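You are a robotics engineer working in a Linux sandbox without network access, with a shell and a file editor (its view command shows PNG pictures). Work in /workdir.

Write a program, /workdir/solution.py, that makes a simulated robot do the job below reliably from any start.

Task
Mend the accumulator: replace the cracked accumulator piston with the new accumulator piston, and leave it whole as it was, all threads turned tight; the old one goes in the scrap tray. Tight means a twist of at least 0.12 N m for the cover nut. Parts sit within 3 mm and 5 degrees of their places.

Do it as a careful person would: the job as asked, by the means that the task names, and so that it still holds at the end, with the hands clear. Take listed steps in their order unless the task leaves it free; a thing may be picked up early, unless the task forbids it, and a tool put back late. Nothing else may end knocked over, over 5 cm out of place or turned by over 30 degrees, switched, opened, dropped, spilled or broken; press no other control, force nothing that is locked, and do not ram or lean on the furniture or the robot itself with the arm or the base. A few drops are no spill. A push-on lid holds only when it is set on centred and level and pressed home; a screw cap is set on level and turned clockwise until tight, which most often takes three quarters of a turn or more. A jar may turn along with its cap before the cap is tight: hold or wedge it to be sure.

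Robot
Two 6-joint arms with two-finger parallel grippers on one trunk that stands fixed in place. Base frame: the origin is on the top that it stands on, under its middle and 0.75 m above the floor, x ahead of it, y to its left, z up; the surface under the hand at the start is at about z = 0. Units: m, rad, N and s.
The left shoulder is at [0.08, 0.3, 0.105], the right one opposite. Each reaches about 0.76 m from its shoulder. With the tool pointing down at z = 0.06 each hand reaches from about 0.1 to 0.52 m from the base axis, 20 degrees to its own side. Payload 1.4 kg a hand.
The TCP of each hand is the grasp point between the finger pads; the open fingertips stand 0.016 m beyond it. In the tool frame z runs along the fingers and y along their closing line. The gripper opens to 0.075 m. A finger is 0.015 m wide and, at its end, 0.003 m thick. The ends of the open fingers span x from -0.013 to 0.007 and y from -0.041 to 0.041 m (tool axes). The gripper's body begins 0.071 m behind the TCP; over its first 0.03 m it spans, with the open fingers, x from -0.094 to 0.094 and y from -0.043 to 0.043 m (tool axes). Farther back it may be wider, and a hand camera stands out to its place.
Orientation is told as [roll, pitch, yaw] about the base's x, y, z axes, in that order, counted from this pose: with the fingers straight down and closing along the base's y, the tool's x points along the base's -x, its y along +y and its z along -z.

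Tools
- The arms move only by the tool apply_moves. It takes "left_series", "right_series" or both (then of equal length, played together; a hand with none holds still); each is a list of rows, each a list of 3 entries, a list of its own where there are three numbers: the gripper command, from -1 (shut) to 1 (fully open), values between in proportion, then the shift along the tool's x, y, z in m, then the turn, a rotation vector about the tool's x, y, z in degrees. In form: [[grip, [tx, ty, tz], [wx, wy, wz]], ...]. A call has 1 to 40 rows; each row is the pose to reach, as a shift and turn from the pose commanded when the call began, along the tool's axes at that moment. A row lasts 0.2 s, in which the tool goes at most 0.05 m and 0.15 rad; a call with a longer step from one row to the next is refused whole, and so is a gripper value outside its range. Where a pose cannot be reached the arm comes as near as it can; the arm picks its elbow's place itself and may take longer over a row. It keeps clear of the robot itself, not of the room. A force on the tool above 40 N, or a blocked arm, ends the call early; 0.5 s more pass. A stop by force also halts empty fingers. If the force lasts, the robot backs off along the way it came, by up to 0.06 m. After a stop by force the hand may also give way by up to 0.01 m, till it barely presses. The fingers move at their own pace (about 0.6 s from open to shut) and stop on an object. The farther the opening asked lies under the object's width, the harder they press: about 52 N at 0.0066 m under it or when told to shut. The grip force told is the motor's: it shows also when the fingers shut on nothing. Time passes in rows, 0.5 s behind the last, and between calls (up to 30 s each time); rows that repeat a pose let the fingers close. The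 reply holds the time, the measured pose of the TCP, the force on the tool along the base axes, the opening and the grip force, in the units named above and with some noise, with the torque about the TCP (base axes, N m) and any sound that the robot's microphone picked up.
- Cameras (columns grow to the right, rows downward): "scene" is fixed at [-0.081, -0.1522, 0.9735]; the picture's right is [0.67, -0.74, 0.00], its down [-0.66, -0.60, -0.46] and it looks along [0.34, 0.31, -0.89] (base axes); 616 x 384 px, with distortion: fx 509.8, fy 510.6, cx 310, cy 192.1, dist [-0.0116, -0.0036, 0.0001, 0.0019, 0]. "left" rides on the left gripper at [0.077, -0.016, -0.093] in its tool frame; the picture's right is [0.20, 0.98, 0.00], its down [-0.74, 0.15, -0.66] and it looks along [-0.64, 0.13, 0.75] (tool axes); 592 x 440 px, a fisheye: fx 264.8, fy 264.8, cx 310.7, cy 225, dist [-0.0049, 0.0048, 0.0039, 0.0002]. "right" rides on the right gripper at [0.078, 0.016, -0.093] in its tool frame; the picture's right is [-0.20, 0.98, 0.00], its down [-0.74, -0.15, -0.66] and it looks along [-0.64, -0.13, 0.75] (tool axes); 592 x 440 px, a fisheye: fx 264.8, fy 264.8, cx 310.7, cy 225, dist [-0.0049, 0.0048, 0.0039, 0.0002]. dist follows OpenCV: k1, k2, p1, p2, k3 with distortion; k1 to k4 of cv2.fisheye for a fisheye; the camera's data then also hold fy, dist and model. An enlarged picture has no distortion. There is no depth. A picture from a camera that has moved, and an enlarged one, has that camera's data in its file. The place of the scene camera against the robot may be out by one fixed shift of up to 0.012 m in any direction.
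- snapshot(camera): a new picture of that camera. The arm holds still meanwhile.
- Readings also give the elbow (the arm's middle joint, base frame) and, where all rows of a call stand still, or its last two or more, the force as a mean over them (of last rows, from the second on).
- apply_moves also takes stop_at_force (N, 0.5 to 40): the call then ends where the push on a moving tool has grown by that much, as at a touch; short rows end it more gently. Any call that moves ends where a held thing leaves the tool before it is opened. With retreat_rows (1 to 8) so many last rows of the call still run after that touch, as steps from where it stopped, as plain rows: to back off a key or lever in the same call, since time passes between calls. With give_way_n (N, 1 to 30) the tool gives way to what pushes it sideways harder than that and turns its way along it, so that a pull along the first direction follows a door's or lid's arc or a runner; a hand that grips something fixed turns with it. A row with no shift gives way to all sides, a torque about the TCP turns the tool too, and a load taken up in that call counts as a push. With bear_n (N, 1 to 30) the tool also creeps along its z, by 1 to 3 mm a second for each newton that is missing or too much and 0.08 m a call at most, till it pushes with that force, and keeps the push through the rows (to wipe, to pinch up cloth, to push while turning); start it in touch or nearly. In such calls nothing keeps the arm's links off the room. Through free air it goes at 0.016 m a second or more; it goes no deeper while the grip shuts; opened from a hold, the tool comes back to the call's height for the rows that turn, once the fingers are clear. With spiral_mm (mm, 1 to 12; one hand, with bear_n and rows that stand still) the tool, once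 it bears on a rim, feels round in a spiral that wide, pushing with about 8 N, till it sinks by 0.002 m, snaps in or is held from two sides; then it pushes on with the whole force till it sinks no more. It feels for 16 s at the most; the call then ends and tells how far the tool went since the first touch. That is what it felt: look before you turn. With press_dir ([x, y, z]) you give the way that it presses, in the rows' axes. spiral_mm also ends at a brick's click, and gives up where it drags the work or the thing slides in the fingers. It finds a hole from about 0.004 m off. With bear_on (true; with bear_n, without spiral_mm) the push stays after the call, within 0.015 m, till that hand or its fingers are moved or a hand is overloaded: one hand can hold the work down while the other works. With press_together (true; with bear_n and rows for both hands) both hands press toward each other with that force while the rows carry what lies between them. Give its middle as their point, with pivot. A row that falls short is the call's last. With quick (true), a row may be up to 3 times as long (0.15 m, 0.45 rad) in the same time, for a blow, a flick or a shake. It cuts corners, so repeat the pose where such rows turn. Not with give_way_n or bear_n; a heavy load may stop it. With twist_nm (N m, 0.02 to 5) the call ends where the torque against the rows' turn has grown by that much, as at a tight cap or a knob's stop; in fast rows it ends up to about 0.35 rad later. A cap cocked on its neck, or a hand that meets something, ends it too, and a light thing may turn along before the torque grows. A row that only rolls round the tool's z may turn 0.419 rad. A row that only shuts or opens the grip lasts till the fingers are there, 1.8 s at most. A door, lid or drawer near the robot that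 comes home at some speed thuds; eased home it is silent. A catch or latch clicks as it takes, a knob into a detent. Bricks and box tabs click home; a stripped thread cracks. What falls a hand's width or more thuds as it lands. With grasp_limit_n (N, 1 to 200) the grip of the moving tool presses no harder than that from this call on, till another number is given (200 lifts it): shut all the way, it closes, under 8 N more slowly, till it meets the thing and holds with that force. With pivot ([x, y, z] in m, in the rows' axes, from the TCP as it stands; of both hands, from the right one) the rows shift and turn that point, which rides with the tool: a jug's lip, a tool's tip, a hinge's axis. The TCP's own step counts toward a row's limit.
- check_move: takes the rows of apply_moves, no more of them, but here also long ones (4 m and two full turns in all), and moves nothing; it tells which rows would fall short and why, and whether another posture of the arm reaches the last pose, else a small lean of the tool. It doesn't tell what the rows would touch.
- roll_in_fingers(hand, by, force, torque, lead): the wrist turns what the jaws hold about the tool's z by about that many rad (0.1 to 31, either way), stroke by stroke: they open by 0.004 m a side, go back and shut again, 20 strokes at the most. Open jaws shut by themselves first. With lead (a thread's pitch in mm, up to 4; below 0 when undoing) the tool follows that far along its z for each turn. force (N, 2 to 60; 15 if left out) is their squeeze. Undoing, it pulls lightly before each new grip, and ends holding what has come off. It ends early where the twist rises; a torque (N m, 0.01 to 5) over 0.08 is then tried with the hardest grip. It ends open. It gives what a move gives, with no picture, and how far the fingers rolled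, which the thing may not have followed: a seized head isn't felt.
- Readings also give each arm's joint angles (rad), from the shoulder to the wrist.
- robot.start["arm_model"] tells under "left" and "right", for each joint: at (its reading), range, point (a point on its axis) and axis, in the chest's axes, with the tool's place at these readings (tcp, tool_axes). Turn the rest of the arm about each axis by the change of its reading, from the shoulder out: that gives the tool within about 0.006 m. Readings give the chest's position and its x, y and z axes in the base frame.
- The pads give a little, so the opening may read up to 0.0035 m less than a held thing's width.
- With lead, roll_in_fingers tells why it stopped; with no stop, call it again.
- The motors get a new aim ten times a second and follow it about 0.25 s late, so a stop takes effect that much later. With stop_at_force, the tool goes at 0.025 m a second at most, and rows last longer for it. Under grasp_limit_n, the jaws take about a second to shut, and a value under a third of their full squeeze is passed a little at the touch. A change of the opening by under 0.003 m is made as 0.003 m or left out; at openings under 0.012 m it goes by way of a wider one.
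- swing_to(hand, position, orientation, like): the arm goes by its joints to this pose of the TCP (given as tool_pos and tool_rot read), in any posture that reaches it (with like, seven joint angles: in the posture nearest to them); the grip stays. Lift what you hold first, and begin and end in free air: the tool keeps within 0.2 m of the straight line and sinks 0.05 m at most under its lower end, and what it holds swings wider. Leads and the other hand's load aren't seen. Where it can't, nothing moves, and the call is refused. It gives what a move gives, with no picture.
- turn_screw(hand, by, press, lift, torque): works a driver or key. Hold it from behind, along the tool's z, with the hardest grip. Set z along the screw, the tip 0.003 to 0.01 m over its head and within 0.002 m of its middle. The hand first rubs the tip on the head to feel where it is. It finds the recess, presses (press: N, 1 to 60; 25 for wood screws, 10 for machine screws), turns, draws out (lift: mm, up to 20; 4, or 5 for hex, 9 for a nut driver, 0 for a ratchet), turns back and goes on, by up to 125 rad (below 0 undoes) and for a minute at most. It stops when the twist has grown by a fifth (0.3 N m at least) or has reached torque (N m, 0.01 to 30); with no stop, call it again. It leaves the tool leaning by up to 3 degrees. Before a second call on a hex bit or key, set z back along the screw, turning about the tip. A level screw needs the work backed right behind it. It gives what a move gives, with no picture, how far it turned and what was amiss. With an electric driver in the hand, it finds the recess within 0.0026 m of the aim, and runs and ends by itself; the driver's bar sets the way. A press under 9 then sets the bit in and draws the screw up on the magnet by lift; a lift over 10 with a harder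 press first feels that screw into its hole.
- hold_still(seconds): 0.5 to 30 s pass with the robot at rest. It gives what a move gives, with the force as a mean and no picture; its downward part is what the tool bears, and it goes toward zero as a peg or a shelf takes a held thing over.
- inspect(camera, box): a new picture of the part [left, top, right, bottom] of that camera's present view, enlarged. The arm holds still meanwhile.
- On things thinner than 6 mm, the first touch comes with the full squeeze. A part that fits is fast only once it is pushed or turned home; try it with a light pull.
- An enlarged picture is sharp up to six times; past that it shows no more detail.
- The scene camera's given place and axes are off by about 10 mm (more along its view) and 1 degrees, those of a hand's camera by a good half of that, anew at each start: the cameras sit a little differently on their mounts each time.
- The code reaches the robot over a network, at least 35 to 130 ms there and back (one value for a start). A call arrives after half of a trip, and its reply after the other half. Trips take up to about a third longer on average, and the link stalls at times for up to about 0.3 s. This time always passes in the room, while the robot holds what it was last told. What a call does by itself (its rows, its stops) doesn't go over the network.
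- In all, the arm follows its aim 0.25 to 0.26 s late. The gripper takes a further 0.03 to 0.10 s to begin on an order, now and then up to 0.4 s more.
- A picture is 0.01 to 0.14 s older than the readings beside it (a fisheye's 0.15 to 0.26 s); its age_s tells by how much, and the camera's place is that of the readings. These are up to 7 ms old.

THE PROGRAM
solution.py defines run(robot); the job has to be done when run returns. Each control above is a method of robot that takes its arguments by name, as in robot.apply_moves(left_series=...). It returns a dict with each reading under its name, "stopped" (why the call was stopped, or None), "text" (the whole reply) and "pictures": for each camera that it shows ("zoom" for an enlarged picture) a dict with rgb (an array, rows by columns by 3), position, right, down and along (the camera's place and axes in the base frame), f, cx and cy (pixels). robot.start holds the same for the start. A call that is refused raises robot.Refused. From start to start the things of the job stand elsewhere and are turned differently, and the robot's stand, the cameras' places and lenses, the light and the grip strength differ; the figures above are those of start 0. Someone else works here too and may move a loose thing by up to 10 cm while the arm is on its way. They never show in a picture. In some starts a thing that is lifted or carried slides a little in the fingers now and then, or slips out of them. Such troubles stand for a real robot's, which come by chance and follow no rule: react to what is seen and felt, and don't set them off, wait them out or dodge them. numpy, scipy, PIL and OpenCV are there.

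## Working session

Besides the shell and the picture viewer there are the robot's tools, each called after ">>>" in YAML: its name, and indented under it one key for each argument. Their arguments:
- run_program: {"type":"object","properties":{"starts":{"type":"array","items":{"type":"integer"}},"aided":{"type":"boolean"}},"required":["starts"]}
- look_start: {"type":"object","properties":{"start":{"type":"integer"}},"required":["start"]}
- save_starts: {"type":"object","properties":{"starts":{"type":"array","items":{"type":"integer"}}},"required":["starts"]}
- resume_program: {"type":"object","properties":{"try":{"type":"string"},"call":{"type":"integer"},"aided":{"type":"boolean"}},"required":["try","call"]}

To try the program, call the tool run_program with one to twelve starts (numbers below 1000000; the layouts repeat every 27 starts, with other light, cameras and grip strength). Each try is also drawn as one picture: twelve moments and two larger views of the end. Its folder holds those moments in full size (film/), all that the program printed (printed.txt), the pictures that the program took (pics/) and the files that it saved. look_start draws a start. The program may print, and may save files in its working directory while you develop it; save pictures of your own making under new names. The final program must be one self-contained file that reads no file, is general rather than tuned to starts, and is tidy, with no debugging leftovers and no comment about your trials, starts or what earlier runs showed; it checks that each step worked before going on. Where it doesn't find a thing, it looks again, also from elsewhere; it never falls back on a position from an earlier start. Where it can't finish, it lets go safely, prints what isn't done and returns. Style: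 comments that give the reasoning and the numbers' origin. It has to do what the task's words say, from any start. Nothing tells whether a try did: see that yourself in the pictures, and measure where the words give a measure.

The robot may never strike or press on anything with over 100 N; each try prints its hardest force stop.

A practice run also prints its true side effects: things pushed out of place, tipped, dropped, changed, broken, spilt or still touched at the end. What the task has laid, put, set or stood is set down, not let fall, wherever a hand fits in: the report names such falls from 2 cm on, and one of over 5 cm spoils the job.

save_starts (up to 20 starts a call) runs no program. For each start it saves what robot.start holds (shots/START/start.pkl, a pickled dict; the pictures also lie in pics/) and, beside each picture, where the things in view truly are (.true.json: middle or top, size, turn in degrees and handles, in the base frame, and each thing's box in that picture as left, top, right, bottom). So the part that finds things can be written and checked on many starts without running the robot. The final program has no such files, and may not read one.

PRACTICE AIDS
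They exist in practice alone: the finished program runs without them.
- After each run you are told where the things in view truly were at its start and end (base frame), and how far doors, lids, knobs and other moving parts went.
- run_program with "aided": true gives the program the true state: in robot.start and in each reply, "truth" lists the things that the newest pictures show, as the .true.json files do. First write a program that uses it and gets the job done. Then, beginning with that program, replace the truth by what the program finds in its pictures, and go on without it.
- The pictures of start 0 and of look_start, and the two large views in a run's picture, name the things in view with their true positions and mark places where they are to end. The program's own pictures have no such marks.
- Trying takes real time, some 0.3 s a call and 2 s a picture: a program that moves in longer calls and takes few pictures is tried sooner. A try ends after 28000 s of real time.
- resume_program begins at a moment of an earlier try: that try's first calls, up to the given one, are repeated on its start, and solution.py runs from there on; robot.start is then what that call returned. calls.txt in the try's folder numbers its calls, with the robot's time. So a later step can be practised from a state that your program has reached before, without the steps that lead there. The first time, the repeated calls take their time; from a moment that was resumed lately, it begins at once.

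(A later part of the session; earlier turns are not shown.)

```bash
cd /workdir; cat src/a_geom.py src/b_shapes.py
```

```text
import re

import cv2
import numpy as np
from scipy.optimize import least_squares
from scipy.spatial import ConvexHull
from scipy.spatial.transform import Rotation as Rot

# ---------------------------------------------------------------- poses (4 x 4, m and rad)

DOWN = np.diag([-1.0, 1.0, -1.0])       # the tool's axes with the fingers straight down
THIRD = 2 * np.pi / 3


def frame(R=np.eye(3), p=(0, 0, 0)):
    T = np.eye(4)
    T[:3, :3], T[:3, 3] = R, p
    return T


def turn(x, y, z):
    return Rot.from_rotvec([x, y, z]).as_matrix()


def flat(x, y, z=0.0, yaw=0.0):
    return frame(turn(0, 0, yaw), (x, y, z))


def inv(T):
    return frame(T[:3, :3].T, -T[:3, :3].T @ T[:3, 3])


def put(T, points):
    return np.asarray(points) @ T[:3, :3].T + T[:3, 3]


def step(x):
    """The pose of a shift and a rotation vector; gap() is its inverse."""
    return frame(turn(*x[3:]), x[:3])


def gap(T):
    return np.r_[T[:3, 3], Rot.from_matrix(T[:3, :3]).as_rotvec()]


def unit(v):
    return v / np.maximum(np.linalg.norm(v, axis=-1, keepdims=True), 1e-12)


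def wrap(angle, period=2 * np.pi):
    return (angle + period / 2) % period - period / 2


def raised(T, dz):
    return flat(0, 0, dz) @ T


def yaw_of(T):
    return np.arctan2(T[1, 0] - T[0, 1], T[0, 0] + T[1, 1])


def heading(T):
    """Where a hand faces: its camera looks that way and the fingers widen toward it."""
    return yaw_of(T @ frame(DOWN))


def azimuth(v):
    return np.arctan2(v[1], v[0])


def stance(p, yaw, lean=0.0):
    """A hand at p, facing yaw, with the fingers leaning forward from straight down."""
    return frame(turn(0, 0, yaw) @ turn(0, -lean, 0) @ DOWN, p)


def apart(A, B):
    return np.linalg.norm(A[:2, 3] - B[:2, 3])


def circle(r, n=24, at=(0, 0), phase=0.0):
    a = phase + np.arange(n) * 2 * np.pi / n
    return np.c_[np.cos(a), np.sin(a)] * r + at


def box(x0, x1, y0, y1):
    return np.array([(x0, y0), (x1, y0), (x1, y1), (x0, y1)])


def lattice(span, pitch):
    """Shifts that fill +-span along each axis."""
    axes = [np.arange(-int(s / pitch), int(s / pitch) + 1) * pitch for s in span]
    return np.stack(np.meshgrid(*axes, indexing="ij"), -1).reshape(-1, 3)

# ---------------------------------------------------------------- outline models


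class Shape:
    """The edges that a thing shows in a picture, and the convex solids that hide edges."""

    def __init__(self, slack=0.0001):
        self.points, self.tangents = np.zeros((0, 3)), np.zeros((0, 3))
        self.solids, self.rods, self.slack = [], [], slack      # slack: how far its size may be off

    def _mark(self, points, tangents):
        self.points, self.tangents = np.r_[self.points, points], np.r_[self.tangents, tangents]
        return self

    def line(self, a, b, n):
        a, b = np.array(a, float), np.array(b, float)
        return self._mark(a + (b - a) * ((np.arange(n) + 0.5) / n)[:, None], np.tile(unit(b - a), (n, 1)))

    def loop(self, corners, z, pitch):
        for a, b in zip(corners, np.roll(corners, 1, 0)):
            self.line(np.r_[a, z], np.r_[b, z], max(2, int(np.linalg.norm(b - a) / pitch)))
        return self

    def arc(self, r, z, n, at=(0, 0), span=(0, 2 * np.pi)):
        a = span[0] + (np.arange(n) + 0.5) / n * (span[1] - span[0])
        return self._mark(np.c_[r * np.cos(a) + at[0], r * np.sin(a) + at[1], np.full(n, z)],
                          np.c_[-np.sin(a), np.cos(a), np.zeros(n)])

    def prism(self, corners, z0, z1):
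        side = unit(np.roll(corners, -1, 0) - corners)
        normal = np.c_[side[:, 1], -side[:, 0], np.zeros(len(side))]
        walls = np.c_[normal, (normal[:, :2] * corners).sum(1)]
        self.solids.append(np.r_[walls, [[0, 0, 1, z1], [0, 0, -1, -z0]]])
        return self

    def hull(self, points):
        self.solids.append(np.unique(ConvexHull(points).equations.round(7), axis=0) * [1, 1, 1, -1])
        return self

    def rod(self, r, z0, z1, n, at=(0, 0)):
        """An upright cylinder, whose two side edges depend on where it is seen from."""
        self.rods.append((np.array(at), r, z0, z1, n))
        return self.prism(circle(r, 20, at), z0, z1)

    def add(self, other, T=np.eye(4), edges=True):
        if edges:
            self._mark(put(T, other.points), other.tangents @ T[:3, :3].T)
            self.rods += [(put(T, np.r_[c, 0])[:2], r, z0 + T[2, 3], z1 + T[2, 3], n)
                          for c, r, z0, z1, n in other.rods]
        for planes in other.solids:
            normal = planes[:, :3] @ T[:3, :3].T
            self.solids.append(np.c_[normal, planes[:, 3] + normal @ T[:3, 3]])
        return self

    @property
    def middle(self):
        return np.array([0, 0, (self.points[:, 2].min() + self.points[:, 2].max()) / 2])

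    @property
    def radius(self):
        return np.linalg.norm(self.points[:, :2], axis=1).max()

    def tipped(self, tilt, spin=0.0):
        """Its pose when it is tipped toward x and lies on z = 0, with its middle over the origin."""
        R = turn(0, tilt, 0) @ turn(0, 0, spin)
        return frame(R, np.r_[-(R @ self.middle)[:2], -(self.points @ R[2]).min()])

    def distance(self, points):
        """About how far each point lies outside the solids."""
        return np.min([(points @ planes[:, :3].T - planes[:, 3]).max(1) for planes in self.solids], axis=0)

    def edges(self, eye):
        """The edge points and their tangents that are in sight from eye."""
        sides = Shape()._mark(self.points, self.tangents)
        for c, r, z0, z1, n in self.rods:
            d = eye[:2] - c
            half = np.arccos(min(1, r / max(np.linalg.norm(d), 1e-6)))
            for a in np.arctan2(d[1], d[0]) + np.array([half, -half]):
                xy = c + r * np.array([np.cos(a), np.sin(a)])
                sides.line(np.r_[xy, z0], np.r_[xy, z1], n)
        seen = ~self.hides(eye, sides.points)
        return sides.points[seen], sides.tangents[seen]

    def hides(self, eye, points, grow=-0.0002):
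        """Which rays from eye to the points pass through a solid, grown by so much."""
        hidden = np.zeros(len(points), bool)
        for planes in self.solids:
            rate = (points - eye) @ planes[:, :3].T
            t = (planes[:, 3] + grow - planes[:, :3] @ eye) / np.where(np.abs(rate) < 1e-12, 1e-12, rate)
            enter, leave = np.where(rate < 0, t, 0).max(1), np.where(rate >= 0, t, 1).min(1)
            hidden |= np.maximum(enter, 0) < np.minimum(leave, 1)
        return hidden


# The parts' sizes were measured from hand-camera pictures. The accumulator's frame has its origin
# on the table under the bore, and x toward the stud opposite the label. Each loose part has its
# origin in the middle of its foot.
STUD_R, STUD_TOP = 0.053, 0.072         # the studs' circle and their tops
SEAT, DECK = 0.052, 0.059               # the cover lies on SEAT, the nuts on DECK
PISTON_Z, SPRING_Z = 0.028, 0.046       # the feet of the fitted piston and of the spring on it
TRAY_FLOOR = 0.004


def lobed(shape, z0, z1):
    """Adds the three-eared plate that body and cover have in common."""
    a = np.linspace(-1.41, 1.41, 9)
    tip, root = np.c_[STUD_R + 0.012 * np.cos(a), 0.012 * np.sin(a)], np.array([0.0326, 0.0153])
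    ear = Shape().prism(np.r_[[root * [1, -1]], tip, [root]], z0, z1)
    for z in (z0, z1):
        ear.line(np.r_[root * [1, -1], z], np.r_[tip[0], z], 10).line(np.r_[root, z], np.r_[tip[-1], z], 10)
        ear.arc(0.012, z, 14, (STUD_R, 0), (a[0], a[-1]))
        if z == z1 or z == 0:
            ear.arc(0.036, z, 16, span=(0.44, THIRD - 0.44))
    for k in range(3):
        shape.add(ear, flat(0, 0, 0, k * THIRD))
    return shape.prism(circle(0.036), z0, z1)


def make_body():
    plate = box(-0.045, 0.045, -0.05, 0.05)
    shape = Shape().prism(plate, 0, 0.0049).loop(plate, 0.0049, 0.004).prism(circle(0.036), 0, SEAT)
    shape.loop(box(-0.0438, -0.0351, -0.028, 0.028), 0.0061, 0.0025)        # the label
    for bolt in box(-0.036, 0.036, -0.041, 0.041):
        shape.arc(0.0065, 0.0068, 12, bolt).prism(circle(0.0048, 8, bolt), 0, 0.0105)
    for c in circle(STUD_R, 3):
        shape.arc(0.003, STUD_TOP, 12, c).rod(0.004, SEAT, STUD_TOP - 0.001, 6, c)
    return lobed(shape, 0.042, SEAT)


def make_cover(holes):
    shape = lobed(Shape(), 0, 0.007).rod(0.019, 0.007, 0.028, 6).prism(circle(0.017), 0.02, 0.030)
    for c in circle(STUD_R, 3) if holes else ():
        shape.arc(0.0046, 0.007, 16, c)
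    return shape.arc(0.017, 0.030, 40).arc(0.019, 0.028, 30).arc(0.019, 0.0071, 30)


def make_nut():
    corners = circle(0.0088, 6)
    shape = Shape().prism(corners, 0, 0.0109).loop(corners, 0.0109, 0.0015)
    for c in corners:
        shape.line(np.r_[c, 0.002], np.r_[c, 0.0109], 4)
    shape.prism(circle(0.009), 0.0005, 0.0013).arc(0.0095, 0.0003, 30)     # the flange
    return shape.arc(0.0042, 0.0109, 20).arc(0.0044, 0, 20)


def make_stem():
    shape = Shape().rod(0.008, 0.025, 0.042, 10).prism(circle(0.006), 0.04, 0.044)
    return shape.arc(0.008, 0.042, 20).arc(0.006, 0.044, 20)


def make_piston():
    shape = make_stem().rod(0.0275, 0, 0.018, 4).prism(circle(0.008), 0.018, 0.03)
    return shape.arc(0.0275, 0.018, 70).arc(0.0275, 0.001, 30)


def make_spring():
    shape = Shape(0.0003).rod(0.0115, 0.001, 0.028, 14)         # coils make a rough outline
    return shape.arc(0.0117, 0.028, 36).arc(0.0087, 0.028, 28).arc(0.0116, 0.002, 30).arc(0.0087, 0.001, 28)


def make_tray():
    shape = Shape().prism(box(-0.064, 0.064, -0.049, 0.049), 0, TRAY_FLOOR)
    for k in range(4):
        a, b = (0.065, 0.05) if k % 2 else (0.05, 0.065)
        wall = Shape().prism(box(0.006 - a, a - 0.006, b - 0.004, b - 0.001), 0, 0.027)
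        wall.line((0.01 - a, b, 0.027), (a - 0.01, b, 0.027), 24)
        wall.arc(0.01, 0.027, 4, (a - 0.01, b - 0.01), (0, np.pi / 2))
        shape.add(wall, flat(0, 0, 0, (k + 1) * np.pi / 2))
    return shape


def make_fingers(width):
    """Both fingers at that opening, in the tool's frame."""
    shape = Shape()
    for side in (1, -1):
        def corner(x, y, z):
            return np.array([x, side * (width / 2 + y), z])

        def part(p, q, u0, u1, n):
            shape.line(p + (q - p) * u0, p + (q - p) * u1, n)

        near, far = corner(0.0066, -0.0002, 0.016), corner(-0.0065, -0.0002, 0.016)
        slope, root = corner(-0.0377, 0.0012, -0.020), corner(0.0075, 0.002, -0.06)
        tip, knee = corner(0.0066, 0.0027, 0.016), corner(0.0061, 0.0077, -0.0101)
        shoulder = corner(0.0063, 0.020, -0.040)
        part(near, far, 0.15, 0.8, 8)
        part(far, slope, 0.08, 1, 22)
        part(tip, knee, 0.1, 0.95, 14)
        part(knee, shoulder, 0.05, 1, 22)
        part(near, tip, 0.3, 0.7, 2)
        shape.hull([near, far, 2 * slope - far, root, tip, knee, corner(-0.0065, 0.002, 0.016),
                    corner(-0.06, 0.005, -0.056), corner(0.006, 0.0077, -0.06)])
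        shape.hull([knee, knee + 1.7 * (shoulder - knee), root, corner(0.006, 0.002, -0.01),
                    corner(-0.04, 0.003, -0.06), corner(-0.04, 0.025, -0.06)])
    return shape


def hand_points(width):
    """Points on the fingers' outer edges and on the underside of the gripper's body (its given span)."""
    u = np.linspace(0, 1, 9)[:, None]
    edges = [(1 - u) * (x0, width / 2 + 0.003, 0.016) + u * (x1, width / 2 + 0.025, -0.056)
             for x0, x1 in ((0.007, 0.007), (-0.007, -0.069))]
    body = lattice((0.094, 0.047, 0), 0.0155) + (0, 0, -0.071)
    return np.concatenate(edges + [edge * (1, -1, 1) for edge in edges] + [body])


COVER, NUT, PISTON, SPRING, TRAY = make_cover(True), make_nut(), make_piston(), make_spring(), make_tray()
STEM = make_stem()                                                          # all that a fitted piston shows
OPEN_BODY = make_body().arc(0.0294, SEAT, 60)                               # with the bore's chamfer
CLOSED_BODY = make_body().add(make_cover(False), flat(0, 0, SEAT))
# A leaflet is a board 0.42 m wide that leans back by 30 degrees from its foot, where its origin is.
# This solid is about 1 cm larger, for the scene camera's error.
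LEAFLET = Shape().hull([(x, y, z) for x, z in ((-0.01, 0), (0.15, 0.277), (0.2, 0)) for y in (-0.22, 0.22)])
```

```bash
cd /workdir; cat src/c_vision.py
```

```text
# ---------------------------------------------------------------- finding outlines in pictures


class View:
    """A picture with its gradients. pose is the camera's; blockers (shape, pose) hide what is behind."""

    def __init__(self, picture, pose=None):
        self.rgb, self.f = picture["rgb"], picture["f"]
        self.centre, self.size = np.array([picture["cx"], picture["cy"]]), np.array(self.rgb.shape[1::-1])
        self.pose, self.blockers = camera_pose(picture) if pose is None else pose, []
        self.maps = {}
        self.smooth = cv2.GaussianBlur(self.rgb.astype(np.float32), (0, 0), 0.8)
        # Contrast is taken against the local brightness, so that edges in shadow count alike.
        level = 32 * (cv2.blur(self.smooth.mean(2), (31, 31))[..., None] + 25)
        self.gx, self.gy = cv2.Scharr(self.smooth, -1, 1, 0) / level, cv2.Scharr(self.smooth, -1, 0, 1) / level

    def pixel(self, points):
        p = (points - self.pose[:3, 3]) @ self.pose[:3, :3]
        return self.f * p[..., :2] / np.maximum(p[..., 2:], 1e-3) + self.centre

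    def shows(self, points, grow=0.0006):
        uv = self.pixel(points)
        seen = (uv > 3).all(-1) & (uv < self.size - 4).all(-1)
        for shape, T in self.blockers:
            seen &= ~shape.hides(put(inv(T), self.pose[:3, 3]), put(inv(T), points), grow)
        return seen

    def outline(self, shape, T):
        """The edge points (the shape's own frame) that face the camera, their pixels and normals."""
        points, tangents = shape.edges(put(np.linalg.inv(T), self.pose[:3, 3]))
        uv = self.pixel(put(T, points))
        return points, uv, unit(self.pixel(put(T, points + 1e-4 * tangents)) - uv)[:, ::-1] * [1, -1]

    def share(self, shape, T):
        """How much of that outline nothing hides."""
        return self.shows(put(T, self.outline(shape, T)[0])).mean()

    def colours(self):
        """Brightness, redness and yellowness against the table's grey, which takes out light and cast."""
        grey = self.smooth.mean(2)
        level = np.percentile(grey, 40)             # the table is the commonest thing, and a dark one
        table = np.median(self.smooth[np.abs(grey - level) <= 0.2 * level], axis=0)
        r, g, b = np.moveaxis((self.smooth + 4) / (table + 4), 2, 0)
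        return (r + g + b) / 3, (r - g) / (r + g + b), (g - b) / (r + g + b)

    def edge_maps(self, slack):
        """For eight directions, how surely such an edge passes within slack pixels."""
        if slack in self.maps:
            return list(self.maps[slack])
        maps = self.maps.setdefault(slack, [])
        disc = cv2.getStructuringElement(cv2.MORPH_ELLIPSE, (2 * round(slack) + 1,) * 2)
        for angle in np.arange(8) * np.pi / 8:
            c, s = float(np.cos(angle)), float(np.sin(angle))
            across, along = self.gx * c + self.gy * s, self.gy * c - self.gx * s
            edge = np.maximum(np.sqrt((across ** 2).mean(2)) - 2 * np.sqrt((along ** 2).mean(2)), 0) ** 2
            maps.append(cv2.GaussianBlur(cv2.dilate(edge / (edge + 0.025 ** 2), disc), (0, 0), 0.7 * slack))
        return list(maps)


def camera_pose(picture):
    U, _, V = np.linalg.svd(np.array([picture["right"], picture["down"], picture["along"]]).T)
    return frame(U @ V, picture["position"])


def sample(image, uv):
    return cv2.remap(image, uv.astype(np.float32), None, cv2.INTER_LINEAR, borderMode=cv2.BORDER_REPLICATE)


def above(value, limit, softness):
    return np.clip(0.5 + (value - limit) / (2 * softness), 0, 1)


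# How well a pixel's brightness, redness and yellowness suit each material (0 to 1).
def grey(light, red, yellow):
    return above(0.06, np.hypot(red, yellow), 0.025)


def bare(light, red, yellow):
    return grey(light, red, yellow) * above(2.0, light, 0.25)


def white(light, red, yellow):
    return grey(light, red, yellow) * above(light, 1.35, 0.2)


def brass(light, red, yellow):
    return above(yellow, 0.07, 0.03) * above(yellow, 0.8 * red, 0.03)


def brown(light, red, yellow):
    return above(red + yellow, 0.07, 0.03) * above(0.3, red, 0.05)


def scarlet(light, red, yellow):
    return above(red, 0.15, 0.06) * above(0.07, yellow, 0.04)


def rate(view, shape, poses, shifts, pitch, tint=None, alone=True):
    """How much the picture looks like the shape (0 to 1), for each of the poses and each shift.

    The outline has to lie on edges. With a tint, the inside must also have that colour, and round a
    thing that stands alone there must be bare table, which rules out the leaflet's prints of it.
    """
    middle = poses[0][:3, 3] + shifts.mean(0)
    distance = np.linalg.norm(middle - view.pose[:3, 3])
    maps = view.edge_maps(max(1.0, round(pitch * view.f / distance) / 2))
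    if tint:
        colours = view.colours()
        maps += [tint(*colours), bare(*colours)]
    # What is hidden or outside the picture speaks neither for nor against.
    u, v = np.meshgrid(*(np.arange(4, n, 8) for n in view.size))
    rays = np.c_[(np.c_[u.ravel(), v.ravel()] - view.centre) / view.f, np.ones(u.size)] @ view.pose[:3, :3].T
    reach = (put(poses[0], shape.middle)[2] - view.pose[2, 3]) / np.minimum(rays[:, 2:], -0.05)
    seen = view.shows(view.pose[:3, 3] + rays * np.abs(reach), 0.001).reshape(u.shape)
    seen = cv2.resize(seen.astype(np.uint8), tuple(view.size), interpolation=cv2.INTER_NEAREST)
    maps = np.pad(np.where(seen, np.array(maps), 0.25), ((0, 0), (1, 1), (1, 1)), constant_values=0.25)

    scores = np.zeros((len(poses), len(shifts)))
    # Which edges show is worked out once for all the shifts within about 13 degrees of view.
    cells = np.unique(np.round((shifts - shifts.mean(0)) / (0.23 * distance)), axis=0, return_inverse=True)[1].ravel()
    for cell in range(cells.max() + 1):
        some = shifts[cells == cell]

        def mean(layer, points):
            uv = np.clip(view.pixel(points + some[:, None]) + 1.5, 0, view.size + 1).astype(int)
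            return maps[layer, uv[..., 1], uv[..., 0]].mean(1) if len(points) else 0.0

        for k, T in enumerate(poses):
            there = frame(p=some.mean(0)) @ T
            points, _, normal = view.outline(shape, there)
            few = slice(None, None, 1 + len(points) // 150)
            sector = np.round(np.arctan2(normal[:, 1], normal[:, 0]) / np.pi * 8).astype(int) % 8
            score = mean(sector[few], put(T, points[few]))
            if tint:
                spokes, eye = points[few][::2] - shape.middle, put(inv(there), view.pose[:3, 3])
                rim = shape.middle + 1.1 * spokes + 0.003 * unit(spokes)
                rim = rim[~shape.hides(eye, eye + 2 * (rim - eye), 0.0015)]
                score = score * np.minimum(mean(8, put(T, shape.middle + 0.75 * spokes)) / 0.6, 1)
                score = score * (np.minimum(mean(9, put(T, rim)) / 0.6, 1) if alone else 1)
            scores[k, cells == cell] = score
    return scores


def peaks(view, uv, normal, reach, keep=5):
    """Along each normal, the offsets (px) and strengths of the strongest edges within reach."""
    offsets, along = np.arange(-reach, reach + 1.0), normal[:, ::-1] * [1, -1]
    slope = 0
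    for k in (-1.5, 0, 1.5):
        at = uv[:, None] + offsets[None, :, None] * normal[:, None] + k * along[:, None]
        slope = slope + (sample(view.gx, at) * normal[:, None, :1] + sample(view.gy, at) * normal[:, None, 1:]) / 3
    edge = np.sqrt((slope ** 2).mean(2))
    left, mid, right = edge[:, :-2], edge[:, 1:-1], edge[:, 2:]
    top = np.where((mid > left) & (mid >= right), mid, 0)
    best = np.argsort(-top, 1)[:, :keep]
    vertex = (0.5 * (left - right) / np.minimum(left - 2 * mid + right, -1e-9)).clip(-0.5, 0.5)
    return offsets[1:-1][best] + np.take_along_axis(vertex, best, 1), np.take_along_axis(top, best, 1)


def pull(offsets, strengths, now, width):
    """Where the nearby edges draw each point to, and how surely (0 to 1)."""
    weight = strengths / (strengths + 0.03) * np.exp(-0.5 * ((offsets - now[:, None]) / width) ** 2)
    total = weight.sum(1)
    return (weight * offsets).sum(1) / (total + 1e-9), total / (total + 0.1)


def fit(terms, T, sigma, first=None, widths=(5, 3.5, 2.5, 1.5, 1, 0.7)):
    """Moves a pose T till the outlines of terms (view, shape) lie on edges.

    sigma says how far it may go (shifts and turns in the shape's own axes), first is a better guess
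    to begin from, and the catch narrows through widths (px). Gives the pose and the share of the
    outline that lies on a clear edge.
    """
    # The size is a seventh unknown: it is all that one picture tells of distance, and must not count for too much.
    sigma = np.r_[sigma, terms[0][1].slack / terms[0][1].radius]
    x = np.zeros(7) if first is None else np.r_[gap(inv(T) @ first), 0]

    def pose(x):
        return T @ step(x[:6]) @ np.diag([1 + x[6]] * 3 + [1])

    for width in widths:
        marks = []
        for view, shape in terms:
            outline = view.outline(shape, pose(x))
            seen = view.shows(put(pose(x), outline[0]))
            if seen.sum() < 12:
                return T, 0.0
            marks.append((view, *(part[seen] for part in outline)))
        found = [peaks(view, uv, normal, int(3 * width + 3)) for view, _, uv, normal in marks]
        offsets, strengths = (np.concatenate(part) for part in zip(*found))

        def moved(x):
            at = pose(x)
            return np.concatenate([((view.pixel(put(at, points)) - uv) * normal).sum(1)
                                   for view, points, uv, normal in marks])

        J = np.array([(moved(x + 1e-6 * e) - moved(x)) / 1e-6 for e in np.eye(7)]).T
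        for _ in range(8):
            now = moved(x)
            aim, weight = pull(offsets, strengths, now, width)
            weight = weight / (2 * width + 1) ** 2
            x = x + np.linalg.solve(J.T @ (J * weight[:, None]) + np.diag(sigma ** -2),
                                    J.T @ (weight * (aim - now)) - x / sigma ** 2)
    near = np.abs(offsets - moved(x)[:, None]) < 1.5
    return T @ step(x[:6]), ((strengths * near).max(1) > 0.025).mean()


def search(view, shape, poses, shifts, pitch, sigma, tint=None, alone=True, tries=3):
    """The best of all poses and shifts, fitted: its pose and its rating."""
    scores = rate(view, shape, poses, shifts, pitch, tint, alone)
    found = []
    for _ in range(tries):
        k, n = np.unravel_index(scores.argmax(), scores.shape)
        T, _ = fit([(view, shape)], frame(p=shifts[n]) @ poses[k], sigma)
        found.append((T, rate(view, shape, [T], np.zeros((1, 3)), 0.001, tint, alone)[0, 0]))
        alike = [np.linalg.norm(gap(inv(poses[k]) @ P)[3:]) < 0.25 for P in poses]
        scores[np.ix_(alike, np.linalg.norm(shifts - shifts[n], axis=1) < 2.5 * pitch)] = 0
    return max(found, key=lambda result: result[1])


def find_leaflets(view):
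    """The poses of up to two leaflets in a scene picture.

    A foot is a line of blank paper that ends on both sides, with bare table before it and prints
    above. It scores 0.75 or more when in full view; walls and white arm links stay under 0.6.
    """
    colours = view.colours()
    paper, table = (np.pad(mask, 1, constant_values=0.5) for mask in (above(colours[0], 1.8, 0.3), bare(*colours)))
    grid, found = lattice((0.5, 0.85, 0), 0.005).reshape(201, -1, 3), []

    def along(mask, T, point, cells=81):
        """A mask's mean along a line through that point of the board, for each place of the foot."""
        return cv2.blur(sample(mask, view.pixel(put(T, grid + point)) + 1), (cells, 1))

    def best(T):
        ends = sum(along(paper, T, (0.006, y, 0.01), 3) - along(paper, T, (0, 1.1 * y, 0), 3) for y in (-0.2, 0.2))
        prints = above(0.85, along(paper, T, (0.04, 0, 0.07)), 0.1)
        score = along(paper, T, (0.006, 0, 0.01)) * along(table, T, (-0.008, 0, 0)) * prints * (0.6 + 0.2 * ends)
        return score.max(), T @ frame(p=grid.reshape(-1, 3)[score.argmax()])

    for _ in range(2):
        score, T = max((best(flat(0.35, 0, 0, yaw)) for yaw in np.arange(-1.3, 1.3, 0.03)), key=lambda b: b[0])
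        say("scene leaflet %.2f" % score, mm(T))  #D
        if score < 0.6:
            break
        found.append(T)
        face = view.pixel(put(T, [(-0.02, -0.23, 0), (-0.02, 0.23, 0), (0.17, 0.23, 0.28), (0.17, -0.23, 0.28)]))
        cv2.fillConvexPoly(paper, face.astype(np.int32), 0)
    return found
```

```bash
cd /workdir; cat src/d_arm.py
```

```text
# ---------------------------------------------------------------- one arm

JOINTS = [0, 1, 3, 4, 5, 6]             # the readings' third joint is a fixed one
# Friction holds each joint till its aim lies this far off (rad; measured by reversing each joint).
STICK = np.array([0.006, 0.020, 0.012, 0.012, 0.0125, 0.012])
# A run-up: more than each joint's backlash of 0.005 rad, and some 6 mm downward for the hand.
RUN_UP = np.array([0.010, 0.010, 0.012, -0.022, 0.010, 0.010])
FULL = 0.075                            # the gripper's opening


class Stuck(Exception):
    """The job cannot go on; the text says why."""


class Beyond(Stuck):
    """This arm cannot do a thing, but the other one might."""


def read_tool(reply, side):
    return frame(Rot.from_euler("xyz", reply[side + "_tool_rot"]).as_matrix() @ DOWN, reply[side + "_tool_pos"])


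class Chain:
    """An arm's kinematics, from the robot's own model of it."""

    def __init__(self, start, side):
        model = start["arm_model"][side]
        chest = frame(np.array(start["chest axes"]).T, start["chest position"])
        self.rest, self.range = np.array(model["at"])[JOINTS], np.array(model["range"])[JOINTS].T
        self.points = put(chest, np.array(model["point"])[JOINTS])
        self.axes = unit(np.array(model["axis"])[JOINTS]) @ chest[:3, :3].T
        U, _, V = np.linalg.svd(np.array(model["tool_axes"]).T)
        self.home, self.base = chest @ frame(U @ V, model["tcp"]), self.points[0, :2]

    def links(self, q):
        """The tool's pose, with the point and the axis of each joint."""
        T, points, axes = np.eye(4), [], []
        turns = Rot.from_rotvec(self.axes * (q - self.rest)[:, None]).as_matrix()
        for p, a, R in zip(self.points, self.axes, turns):
            points.append(put(T, p))
            axes.append(T[:3, :3] @ a)
            T = T @ frame(R, p - R @ p)
        return T @ self.home, np.array(points), np.array(axes)

    def tool(self, q):
        return self.links(q)[0]

    def joints(self, T, q):
        """The joint angles near q that give the pose T, limits aside; None if there are none."""
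        for _ in range(25):
            now, points, axes = self.links(q)
            miss = np.r_[T[:3, 3] - now[:3, 3], Rot.from_matrix(T[:3, :3] @ now[:3, :3].T).as_rotvec()]
            if np.abs(miss).max() < 1e-5:
                return q
            J = np.c_[np.cross(axes, now[:3, 3] - points), axes].T
            change = np.linalg.solve(J.T @ J + 1e-7 * np.eye(6), J.T @ miss)
            q = q + change * min(1, 0.4 / np.abs(change).max())
        return None

    def bearing(self, p):
        return azimuth(p[:2] - self.base)

    def span(self, p):
        return np.linalg.norm(p[:2] - self.base)

    def polar(self, T):
        """Bearing, distance, height, lean (two parts) and roll: paths run straight in these."""
        b = self.bearing(T[:3, 3])
        R = turn(0, 0, -b) @ T[:3, :3] @ DOWN
        lean = unit(np.array([-R[1, 2], R[0, 2]])) * np.arccos(min(1, R[2, 2]))
        return np.r_[b, self.span(T[:3, 3]), T[2, 3], lean, yaw_of(frame(turn(*-lean, 0) @ R))]

    def cartesian(self, u):
        return frame(turn(0, 0, u[0]) @ turn(u[3], u[4], 0) @ turn(0, 0, u[5]) @ DOWN,
                     np.r_[self.base + u[1] * np.array([np.cos(u[0]), np.sin(u[0])]), u[2]])


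class Hand:
    """Moves one arm to true poses.

    The joints truly stand at their readings plus an offset, which is learnt from pictures of the
    bolted-down accumulator. Each aim is put ahead of the wanted angle by the joint's friction and
    by its sag under load, which is learnt from where it comes to rest.
    """

    def __init__(self, robot, side):
        self.robot, self.side, self.chain = robot, side, Chain(robot.start, side)
        self.offset, self.sag, self.way = np.zeros((3, 6))
        self._read(robot.start)
        self.aim, self.opening = self.chain.tool(self.q), self.width
        self.adrift, self.ready = True, False       # see settle(); ready once camera and offsets are measured
        self.lens = robot.start["pictures"][side]
        self.mount = inv(read_tool(robot.start, side)) @ camera_pose(self.lens)

    def _read(self, reply):
        self.reply = reply
        self.q = self.chain.joints(read_tool(reply, self.side), np.array(reply[self.side + "_joint angles"])[JOINTS])
        self.width = reply[self.side + "_grip_width"]

    @property
    def pose(self):
        return self.chain.tool(self.q + self.offset)

    def _joints(self, u):
        """The readings for a polar pose, or None where the wrist's pitch or the elbow forbids it."""
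        guess = self.chain.rest.copy()
        guess[[0, 5]] = self.chain.axes[0, 2] * u[[0, 5]] * [1, -1]        # the two arms are mirrored
        q = self.chain.joints(self.chain.cartesian(u), guess)
        if q is not None:
            q = q - self.offset
            # Room is left for the friction's lead, and the elbow stays clear of being stretched.
            if q[3] < self.chain.range[1, 3] - 0.03 and q[2] > 0.3:
                return q
        return None

    def _solve(self, u):
        """Far out and high up the fingers cannot point down: leans them outward as little as will do."""
        q, low, high = self._joints(u), 0.0, 0.9
        for _ in range(0 if q is not None else 8):
            lean = (low + high) / 2
            found = self._joints(u - [0, 0, 0, 0, lean, 0])
            q, low, high = (q, lean, high) if found is None else (found, low, lean)
        if q is None:
            raise Beyond("a place is out of the arm's reach")
        return q

    def _rows(self, poses):
        grip = float(np.clip(2 * self.opening / FULL - 1, -1, 1))
        rows, last = [], np.zeros(3)
        for T in poses:
            d = gap(inv(self.aim) @ T)
            other = d[3:] - 2 * np.pi * unit(d[3:])         # the same turn, past half a circle
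            last = other if np.linalg.norm(other - last) < np.linalg.norm(d[3:] - last) else d[3:]
            rows.append([grip, d[:3].tolist(), np.degrees(last).tolist()])
        return {self.side + "_series": rows}

    def _send(self, aims, **options):
        """Plays poses as rows, split to a row's limits (0.05 m, 0.15 rad; thrice that if quick)."""
        limit = np.array([0.045, 0.135]) * (3 if options.get("quick") else 1)
        poses = []
        for A, B in zip([self.aim] + aims, aims):
            d = gap(inv(A) @ B)
            n = max(1, int(np.ceil((np.linalg.norm(d.reshape(2, 3), axis=1) / limit).max())))
            poses += [A @ step(d * (k + 1) / n) for k in range(n)]
        for k in range(0, len(poses), 40):
            self._read(self.robot.apply_moves(**self._rows(poses[k:k + 40]), **options))
            self.aim = poses[k:k + 40][-1]
            if self.reply["stopped"] or "out of reach" in self.reply["text"]:
                self.aim, self.adrift = self.chain.tool(self.q), True
                return False
        return True

    def settle(self):
        """Rows count from the commanded pose, which a stop leaves known only roughly: sets it anew."""
        if self.adrift:
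            aim, like = self._aim(self.q), np.insert(self.q, 2, 0).tolist()
            self._read(self.robot.swing_to(hand=self.side, position=aim[:3, 3].tolist(), like=like,
                                           orientation=Rot.from_matrix(aim[:3, :3] @ DOWN).as_euler("xyz").tolist()))
            self.aim, self.adrift = aim, False

    def _path(self, goals, pace, swing):
        """The readings along a way through goals, at most pace (m) and swing (rad) apart."""
        way = [self.chain.polar(self.pose)]
        for goal in goals:
            a, b = way[-1], self.chain.polar(goal)
            d = b - a
            length = np.linalg.norm(d[:3] * [max(a[1], b[1]), 1, 1])
            n = int(np.ceil(max(length / pace, (abs(d[0] + d[5]) + 2 * np.linalg.norm(d[3:5])) / swing, 1e-6)))
            way += [a + d * (k + 1) / n for k in range(n)] + [b]    # the repeat keeps the corner
        return np.array([self.q] + [self._solve(u) for u in way[1:]])

    def holds(self, T, lean=0.0):
        """Whether the arm takes that pose with no more than so much lean added."""
        return any(self._joints(self.chain.polar(T) - [0, 0, 0, 0, a, 0]) is not None for a in {0.0, lean})

    def poses(self, *goals):
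        """The poses that the hand passes on its way through the goals."""
        return [self.chain.tool(q + self.offset) for q in self._path(goals, 0.025, 0.2)]

    def can(self, *goals):
        """Whether the way through the goals is in reach and clear of the robot itself."""
        try:
            q = self._path(goals, 0.05, 0.3)[1:]
        except Beyond:
            return False
        if ((q < self.chain.range[0]) | (q > self.chain.range[1])).any():
            return False
        # The aims stray from these poses by some mm. So the way is tried 8 mm nearer to the arm's
        # foot, and its end also about 1 cm farther out and to both sides.
        poses = [self.chain.cartesian(self.chain.polar(self.chain.tool(a)) - [0, 0.008, 0, 0, 0, 0])
                 for a in q[::-1 - len(q) // 37][::-1]]
        strays = [(0.025, 0, 0, 0, 0, 0), (-0.025, 0, 0, 0, 0, 0), (0, 0.04, -0.06, 0, 0, 0)]
        rows = self._rows(poses + [self.chain.tool(q[-1] + stray) for stray in strays])
        return "every row is in reach" in self.robot.check_move(**rows)["text"]

    def move(self, *goals, pace=0.03, swing=0.25, exact=False, **options):
        """Goes through the goals; False if it was stopped.

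        An exact move ends with a short run-up from above, in which each joint always turns the same
        way. Friction and backlash then repeat, so that its miss can be learnt for the next one.
        """
        q = self._path(goals, pace, swing)
        if exact:
            q = np.r_[q[:-2], q[-1] - np.outer([1, 1, 1, 0.6, 0.3, 0], RUN_UP)]
        aims = []
        for before, angles in zip(q, q[1:]):
            self.way = np.clip(self.way + (angles - before) / 0.0015, -1, 1)    # reverses within 3 mrad
            aims.append(self._aim(angles + self.way * STICK))
        if swing > 0.135:
            options["quick"] = True
        done = self._send(aims, **options)
        if done and exact:
            self.sag = np.clip(self.sag + 0.9 * (q[-1] - self.q), -0.04, 0.04)
        return done

    def _aim(self, q):
        return self.chain.tool(np.clip(q + self.sag, *(self.chain.range + [[0.004], [-0.004]])))

    def grip(self, opening):
        if opening != self.opening:
            self.opening = opening
            self._send([self.aim])

    def twist(self, angle):
        """Rolls the aim on, clockwise as seen from above, and holds it there for a steady reading."""
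        self._send([self.aim @ flat(0, 0, 0, angle)] * 3)

    def correct(self, change):
        """Takes in that the hand truly lies at change @ pose."""
        self.offset = self.chain.joints(change @ self.pose, self.q + self.offset) - self.q

    def look(self, at, radius):
        """An enlarged picture of the space within radius of a point, by the fisheye's law."""
        d = put(inv(self.pose @ self.mount), at)
        uv = self.lens["f"] * np.arctan2(np.linalg.norm(d[:2]), d[2]) * unit(d[:2]) + [self.lens["cx"], self.lens["cy"]]
        half, size = self.lens["f"] * np.arcsin(min(radius / np.linalg.norm(d), 0.6)), self.lens["rgb"].shape[1::-1]
        uv = np.clip(uv, half / 2, size - half / 2)
        part = np.clip([uv - half, uv + half], 0, size).astype(int).ravel().tolist()
        return View(self.robot.inspect(camera=self.side, box=part)["pictures"]["zoom"], self.pose @ self.mount)

    def calibrate(self):
        """The camera's given place is up to 20 mm off; the fingers that it sees tell where it is."""
        terms = []
        for opening in (FULL, 0.040, 0.014):
            self.grip(opening)
            view = self.look(put(self.pose, (-0.004, 0, -0.006)), 0.05)
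            view.pose = self.mount
            terms.append((view, make_fingers(self.width)))
        shifts = lattice([0.028] * 3, 0.0014)
        scores = sum(rate(view, shape, [np.eye(4)], shifts, 0.0014)[0] for view, shape in terms)
        tool, match = fit(terms, np.eye(4), [0.008] * 3 + [0.006] * 3, frame(p=shifts[scores.argmax()]))
        say("calibrate %.2f" % match, mm(tool))  #D
        if match > 0.8:
            self.mount = inv(tool) @ self.mount
        return match > 0.8
```

```bash
cd /workdir; cat src/e_bench.py
```

```text
# ---------------------------------------------------------------- the things, and where they are

TRAVEL = 0.098          # what moves about stays this high: 16 mm over the accumulator's top
TIP = 0.016             # the fingertips stand this far beyond the TCP
# How far a fit may move a thing from its guess: shifts (m), tilts and turn (rad).
STANDING = (0.005, 0.005, 0.003, 0.015, 0.015, 0.15)
SIGHTED = (0.005, 0.005, 0.005, 0.02, 0.02, 0.02)
GRIPPED = (0.0012, 0.0012, 0.003, 0.03, 0.03, 0.08)
SEATED = (0.0006, 0.0006, 0.002, 0.01, 0.01, 0.15)
SEEN = 0.45             # things rate 0.6 to 0.95, look-alikes and bare table under 0.3


class Thing:
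    """A loose thing. It looks the same after a turn by period (0 if it is round).

    It is taken with the TCP grip above its foot, from that opening, and then reads width. seat is
    its place in the accumulator's frame. pose is where it was last seen, None if never.
    """

    def __init__(self, name, shape, tint, period, grip=0.0, opening=0.0, width=(0, 0), seat=None):
        self.name, self.shape, self.tint, self.period = name, shape, tint, period
        self.grip, self.opening, self.width, self.seat = grip, opening, width, seat
        self.pose, self.fitted = None, seat is not None

    def turns(self, T):
        """T and its turns, so close that the outline moves by little more than a search's pitch."""
        n = int(np.ceil(self.period * self.shape.radius / (1.5 * self.pitch)))
        return [T @ flat(0, 0, 0, wrap(k * self.period / n, self.period)) for k in range(n)] or [T]

    @property
    def pitch(self):
        return max(0.0015, 0.08 * self.shape.radius)


class Bench:
    """What is known of the work place, and the looks that keep it true.

    The accumulator is bolted down, so its pose (base) fixes the frame of all other poses.
    """

    def __init__(self, robot):
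        self.robot, self.hand, self.base = robot, None, None
        # The grips leave the fingertips 3 to 4 mm above whatever lies round each fitted part. The
        # widths are the parts' own, less up to 3.5 mm for the pads; a nut may be held by its flange.
        self.nuts = [Thing("cover nut", NUT, brass, np.pi / 3, 0.0205, 0.028, (0.0128, 0.0195),
                           flat(*c, DECK)) for c in circle(STUD_R, 3)]
        self.cover = Thing("cover", COVER, grey, THIRD, 0.027, 0.056, (0.034, 0.040), flat(0, 0, SEAT))
        self.spring = Thing("spring", SPRING, brass, 0, 0.028, 0.044, (0.020, 0.026), flat(0, 0, SPRING_Z))
        self.old, self.new = (Thing(name + " piston", PISTON, tint, 0, 0.043, 0.040, (0.0128, 0.0175), flat(0, 0, PISTON_Z))
                              for name, tint in (("cracked", brown), ("new", white)))
        self.new.fitted = False
        self.tray = Thing("scrap tray", TRAY, scarlet, np.pi)
        self.things = self.nuts + [self.cover, self.spring, self.old, self.new, self.tray]
        # The thing in the fingers, and its pose in the tool's frame: when it was gripped, and now.
        self.load, self.gripped, self.held = None, None, None
        self.cells = lattice((0.3, 0.6, 0), 0.005) + (0.3, 0, 0)
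        self.bare, self.places = np.zeros(len(self.cells), bool), {}

    @property
    def body(self):
        return CLOSED_BODY if self.cover.fitted else OPEN_BODY

    def solids(self, *but):
        """Shape and pose of all that stands about, save the things named."""
        found = [] if OPEN_BODY in but else [(OPEN_BODY, self.base)]
        return found + [(t.shape, t.pose) for t in self.things if t.pose is not None and t not in (self.load, *but)]

    def dress(self, view, *but):
        """Tells a hand camera's view where it is and what stands in its way."""
        pose = self.hand.pose
        view.pose, view.blockers = pose @ self.hand.mount, self.solids(*but) + [(make_fingers(self.hand.width), pose)]
        if self.load and self.load not in but:
            view.blockers.append((self.load.shape, pose @ self.held))
        return view

    def overview(self):
        """Finds accumulator, tray and new piston with the scene camera; False without the first."""
        view = View(self.robot.snapshot(camera="scene")["pictures"]["scene"])
        area, level = (0.27, 0.42, 0), (0.005, 0.005, 0.002, 0.003, 0.003, 0.1)
        turns = [flat(0.28, 0, 0, yaw) for yaw in np.arange(60) * np.pi / 30]
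        found, rating = search(view, CLOSED_BODY, turns, lattice((0.2, 0.36, 0), 0.005), 0.005, level, tries=4)
        say("scene acc %.2f" % rating, mm(found))  #D
        if rating < 0.55:
            return False
        self.move_base(flat(*found[:2, 3], 0, yaw_of(found)))
        view.blockers = [(CLOSED_BODY, self.base)]
        for thing, pitch in ((self.tray, 0.006), (self.new, 0.003)):
            found, rating = search(view, thing.shape, thing.turns(flat(0.28, 0)), lattice(area, pitch), pitch, level, thing.tint)
            say("scene", thing.name, "%.2f" % rating, mm(found))  #D
            if rating > 0.2:        # even a half-hidden thing tells where the hand should look first
                thing.pose = flat(*found[:2, 3], 0, yaw_of(found))
        return True

    def move_base(self, base):
        for thing in self.things:
            if thing.fitted:
                thing.pose = base @ thing.seat
            elif thing.pose is not None:
                thing.pose = base @ inv(self.base) @ thing.pose
        self.base = base

    def anchor(self):
        """First sight of the accumulator from the hand, which may be 3 cm and some degrees off.

        Both the scene camera (by about 12 mm and 1 degree) and the joints (0.03 rad) are to blame,
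        so the difference is shared between them in that proportion.
        """
        hand = self.hand
        view = self.dress(hand.look(put(self.base, (0, 0, 0.04)), 0.11), OPEN_BODY, self.cover, *self.nuts)
        turns = [self.base @ flat(0, 0, 0, yaw) for yaw in (-0.16, -0.08, 0, 0.08, 0.16)]
        seen, rating = search(view, self.body, turns, lattice((0.055, 0.055, 0.036), 0.004), 0.004,
                              (0.01, 0.01, 0.01, 0.06, 0.06, 0.06), tries=4)
        say("anchor %.2f" % rating, mm(inv(self.base) @ seen))  #D
        if rating < 0.5:
            return False
        from_tool = inv(hand.pose) @ seen

        def misfit(x):
            miss = gap(inv(self.base @ flat(x[6], x[7], 0, x[8])) @ hand.chain.tool(hand.q + x[:6]) @ from_tool)
            return np.r_[miss / ([0.0005] * 3 + [0.003] * 3), x / ([0.03] * 6 + [0.012, 0.012, 0.02])]

        x = least_squares(misfit, np.zeros(9), x_scale=0.01).x
        hand.offset = x[:6]
        self.move_base(self.base @ flat(x[6], x[7], 0, x[8]))
        say("   offsets", x.round(3), mm(self.base))  #D
        return True

    def sight(self):
        """Looks at the accumulator, and corrects by it where the hand is and how it holds its load."""
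        for _ in range(2):
            view = self.hand.look(put(self.base, (0, 0, 0.05)), 0.075)
            self.dress(view, OPEN_BODY, *[self.cover] * self.cover.fitted)
            for span, pitch, tries, enough in ((0.005, 0.0025, 1, 0.45), (0.027, 0.003, 3, 0.38)):
                seen, rating = search(view, self.body, [self.base], lattice([span] * 3, pitch), pitch, SIGHTED, tries=tries)
                note("sight", rating, inv(self.base) @ seen)  #D
                if rating > enough:
                    self.hand.correct(self.base @ inv(seen))
                    if self.load:
                        self.measure(view)
                    return view
        raise Stuck("the accumulator cannot be made out")

    def measure(self, view):
        """Finds the load in the fingers anew: it may have slid, mostly along them."""
        pose, load = self.hand.pose, self.load
        shifts = lattice((0, 0, 0.012), 0.001)
        seen, rating = search(self.dress(view, load), load.shape, [pose @ self.gripped], shifts, 0.0015, GRIPPED, tries=2)
        note("held " + load.name, rating, inv(pose) @ seen @ frame(DOWN))  #D
        if rating > 0.35 and view.share(load.shape, seen) > 0.4:
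            self.held = inv(pose) @ seen

    def at_seat(self, view, thing, rise=0.0):
        """Whether the picture shows a part at its seat, or up to rise above it; notes its pose if so."""
        guess = self.base @ raised(thing.seat, rise / 2)
        tint, shape = brass if thing.tint is brass else None, STEM if thing.shape is PISTON else thing.shape
        seen, rating = search(self.dress(view, thing), shape, thing.turns(guess) if tint else [guess],
                              lattice((0, 0, rise / 2 + 0.001), 0.001), 0.001, SEATED, tint, False, 2)
        note("seat " + thing.name, rating, inv(self.base @ thing.seat) @ seen)  #D
        off = gap(inv(guess) @ seen)
        if rating < SEEN or np.linalg.norm(off[:2]) > 0.003 or abs(off[2]) > rise / 2 + 0.0025:
            return False
        thing.pose = seen
        return True

    def spot(self, view, thing, around, spans, alone=True):
        """Whether the picture shows a thing standing within one of the spans; notes its pose if so."""
        self.dress(view, thing)
        for span in spans:
            guess = flat(*around[:2], 0, 0 if thing.pose is None else yaw_of(thing.pose))
            if span < 0.03:
                guess = thing.pose
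            seen, rating = search(view, thing.shape, thing.turns(guess), lattice((span, span, 0), thing.pitch),
                                  thing.pitch, STANDING, thing.tint, alone)
            note("spot %s %.0f" % (thing.name, span * 1000), rating, seen)  #D
            if rating > SEEN:
                thing.pose = seen
                return True
        return False

    def chart(self, view):
        """Notes which cells of the table a picture shows to be bare: its own grey, without edges."""
        near = np.linalg.norm(self.cells - view.pose[:3, 3], axis=1) < 0.36
        near[near] = self.dress(view).shows(self.cells[near], 0.004)
        edges = cv2.blur(np.sqrt((view.gx ** 2 + view.gy ** 2).mean(2)), (7, 7))
        uv = view.pixel(self.cells[near])[None]
        self.bare[near] = (sample(bare(*view.colours()), uv) > 0.5)[0] & (sample(edges, uv) < 0.035)[0]

    def room(self, thing, taken, margin):
        """A place to lay a part down, with that margin round it and the fingers; None if there is none.

        It lies near the accumulator, and if it can where the fingers still point straight down after
        someone has moved the part by 10 cm.
        """
        grid = self.bare.reshape(-1, np.count_nonzero(self.cells[:, 0] == self.cells[0, 0])).astype(np.uint8)
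        grid = cv2.medianBlur(grid, 3)              # single cells are only stains
        free = cv2.distanceTransform(np.pad(grid, 1), cv2.DIST_L2, 5)[1:-1, 1:-1].ravel() * 0.005
        for shape, T in self.solids(thing) + taken:
            tall = 0.015 * (shape is OPEN_BODY)
            gaps = np.linalg.norm(self.cells[:, :2] - T[:2, 3], axis=1) - shape.radius - tall
            free = np.minimum(free, shape.distance(put(inv(T), self.cells)) if shape is TRAY else gaps)
        span = np.linalg.norm(self.cells[:, :2] - self.hand.chain.base, axis=1)
        fits = (free >= max(thing.shape.radius, 0.028) + margin) & (span > 0.18) & (span < 0.42) & (self.cells[:, 0] > 0.12)
        cost = np.linalg.norm(self.cells - self.base[:3, 3], axis=1) + 8 * np.maximum(np.abs(span - 0.29) - 0.05, 0)
        return flat(*self.cells[np.where(fits, cost, 9).argmin(), :2]) if fits.any() else None

    def plan(self, things):
        """Gives these parts their places, the largest first, with as wide a margin as can be had; returns it."""
        for margin in (0.035, 0.028, 0.021, 0.015, 0.010, 0.005):
            places = {}
            for thing in sorted(things, key=lambda t: -t.shape.radius):
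                places[thing] = self.room(thing, [(t.shape, T) for t, T in places.items()], margin)
                if places[thing] is None:
                    break
            else:
                self.places.update(places)
                say("plan %.3f" % margin, [(T[:2, 3] * 1000).round().tolist() for T in places.values()])  #D
                return margin
        return 0

    def clearance(self, T, opening, *but):
        """How near the hand at T comes to what stands about."""
        points = put(T, hand_points(opening))
        return min(shape.distance(put(inv(at), points)).min() for shape, at in self.solids(*but))
```

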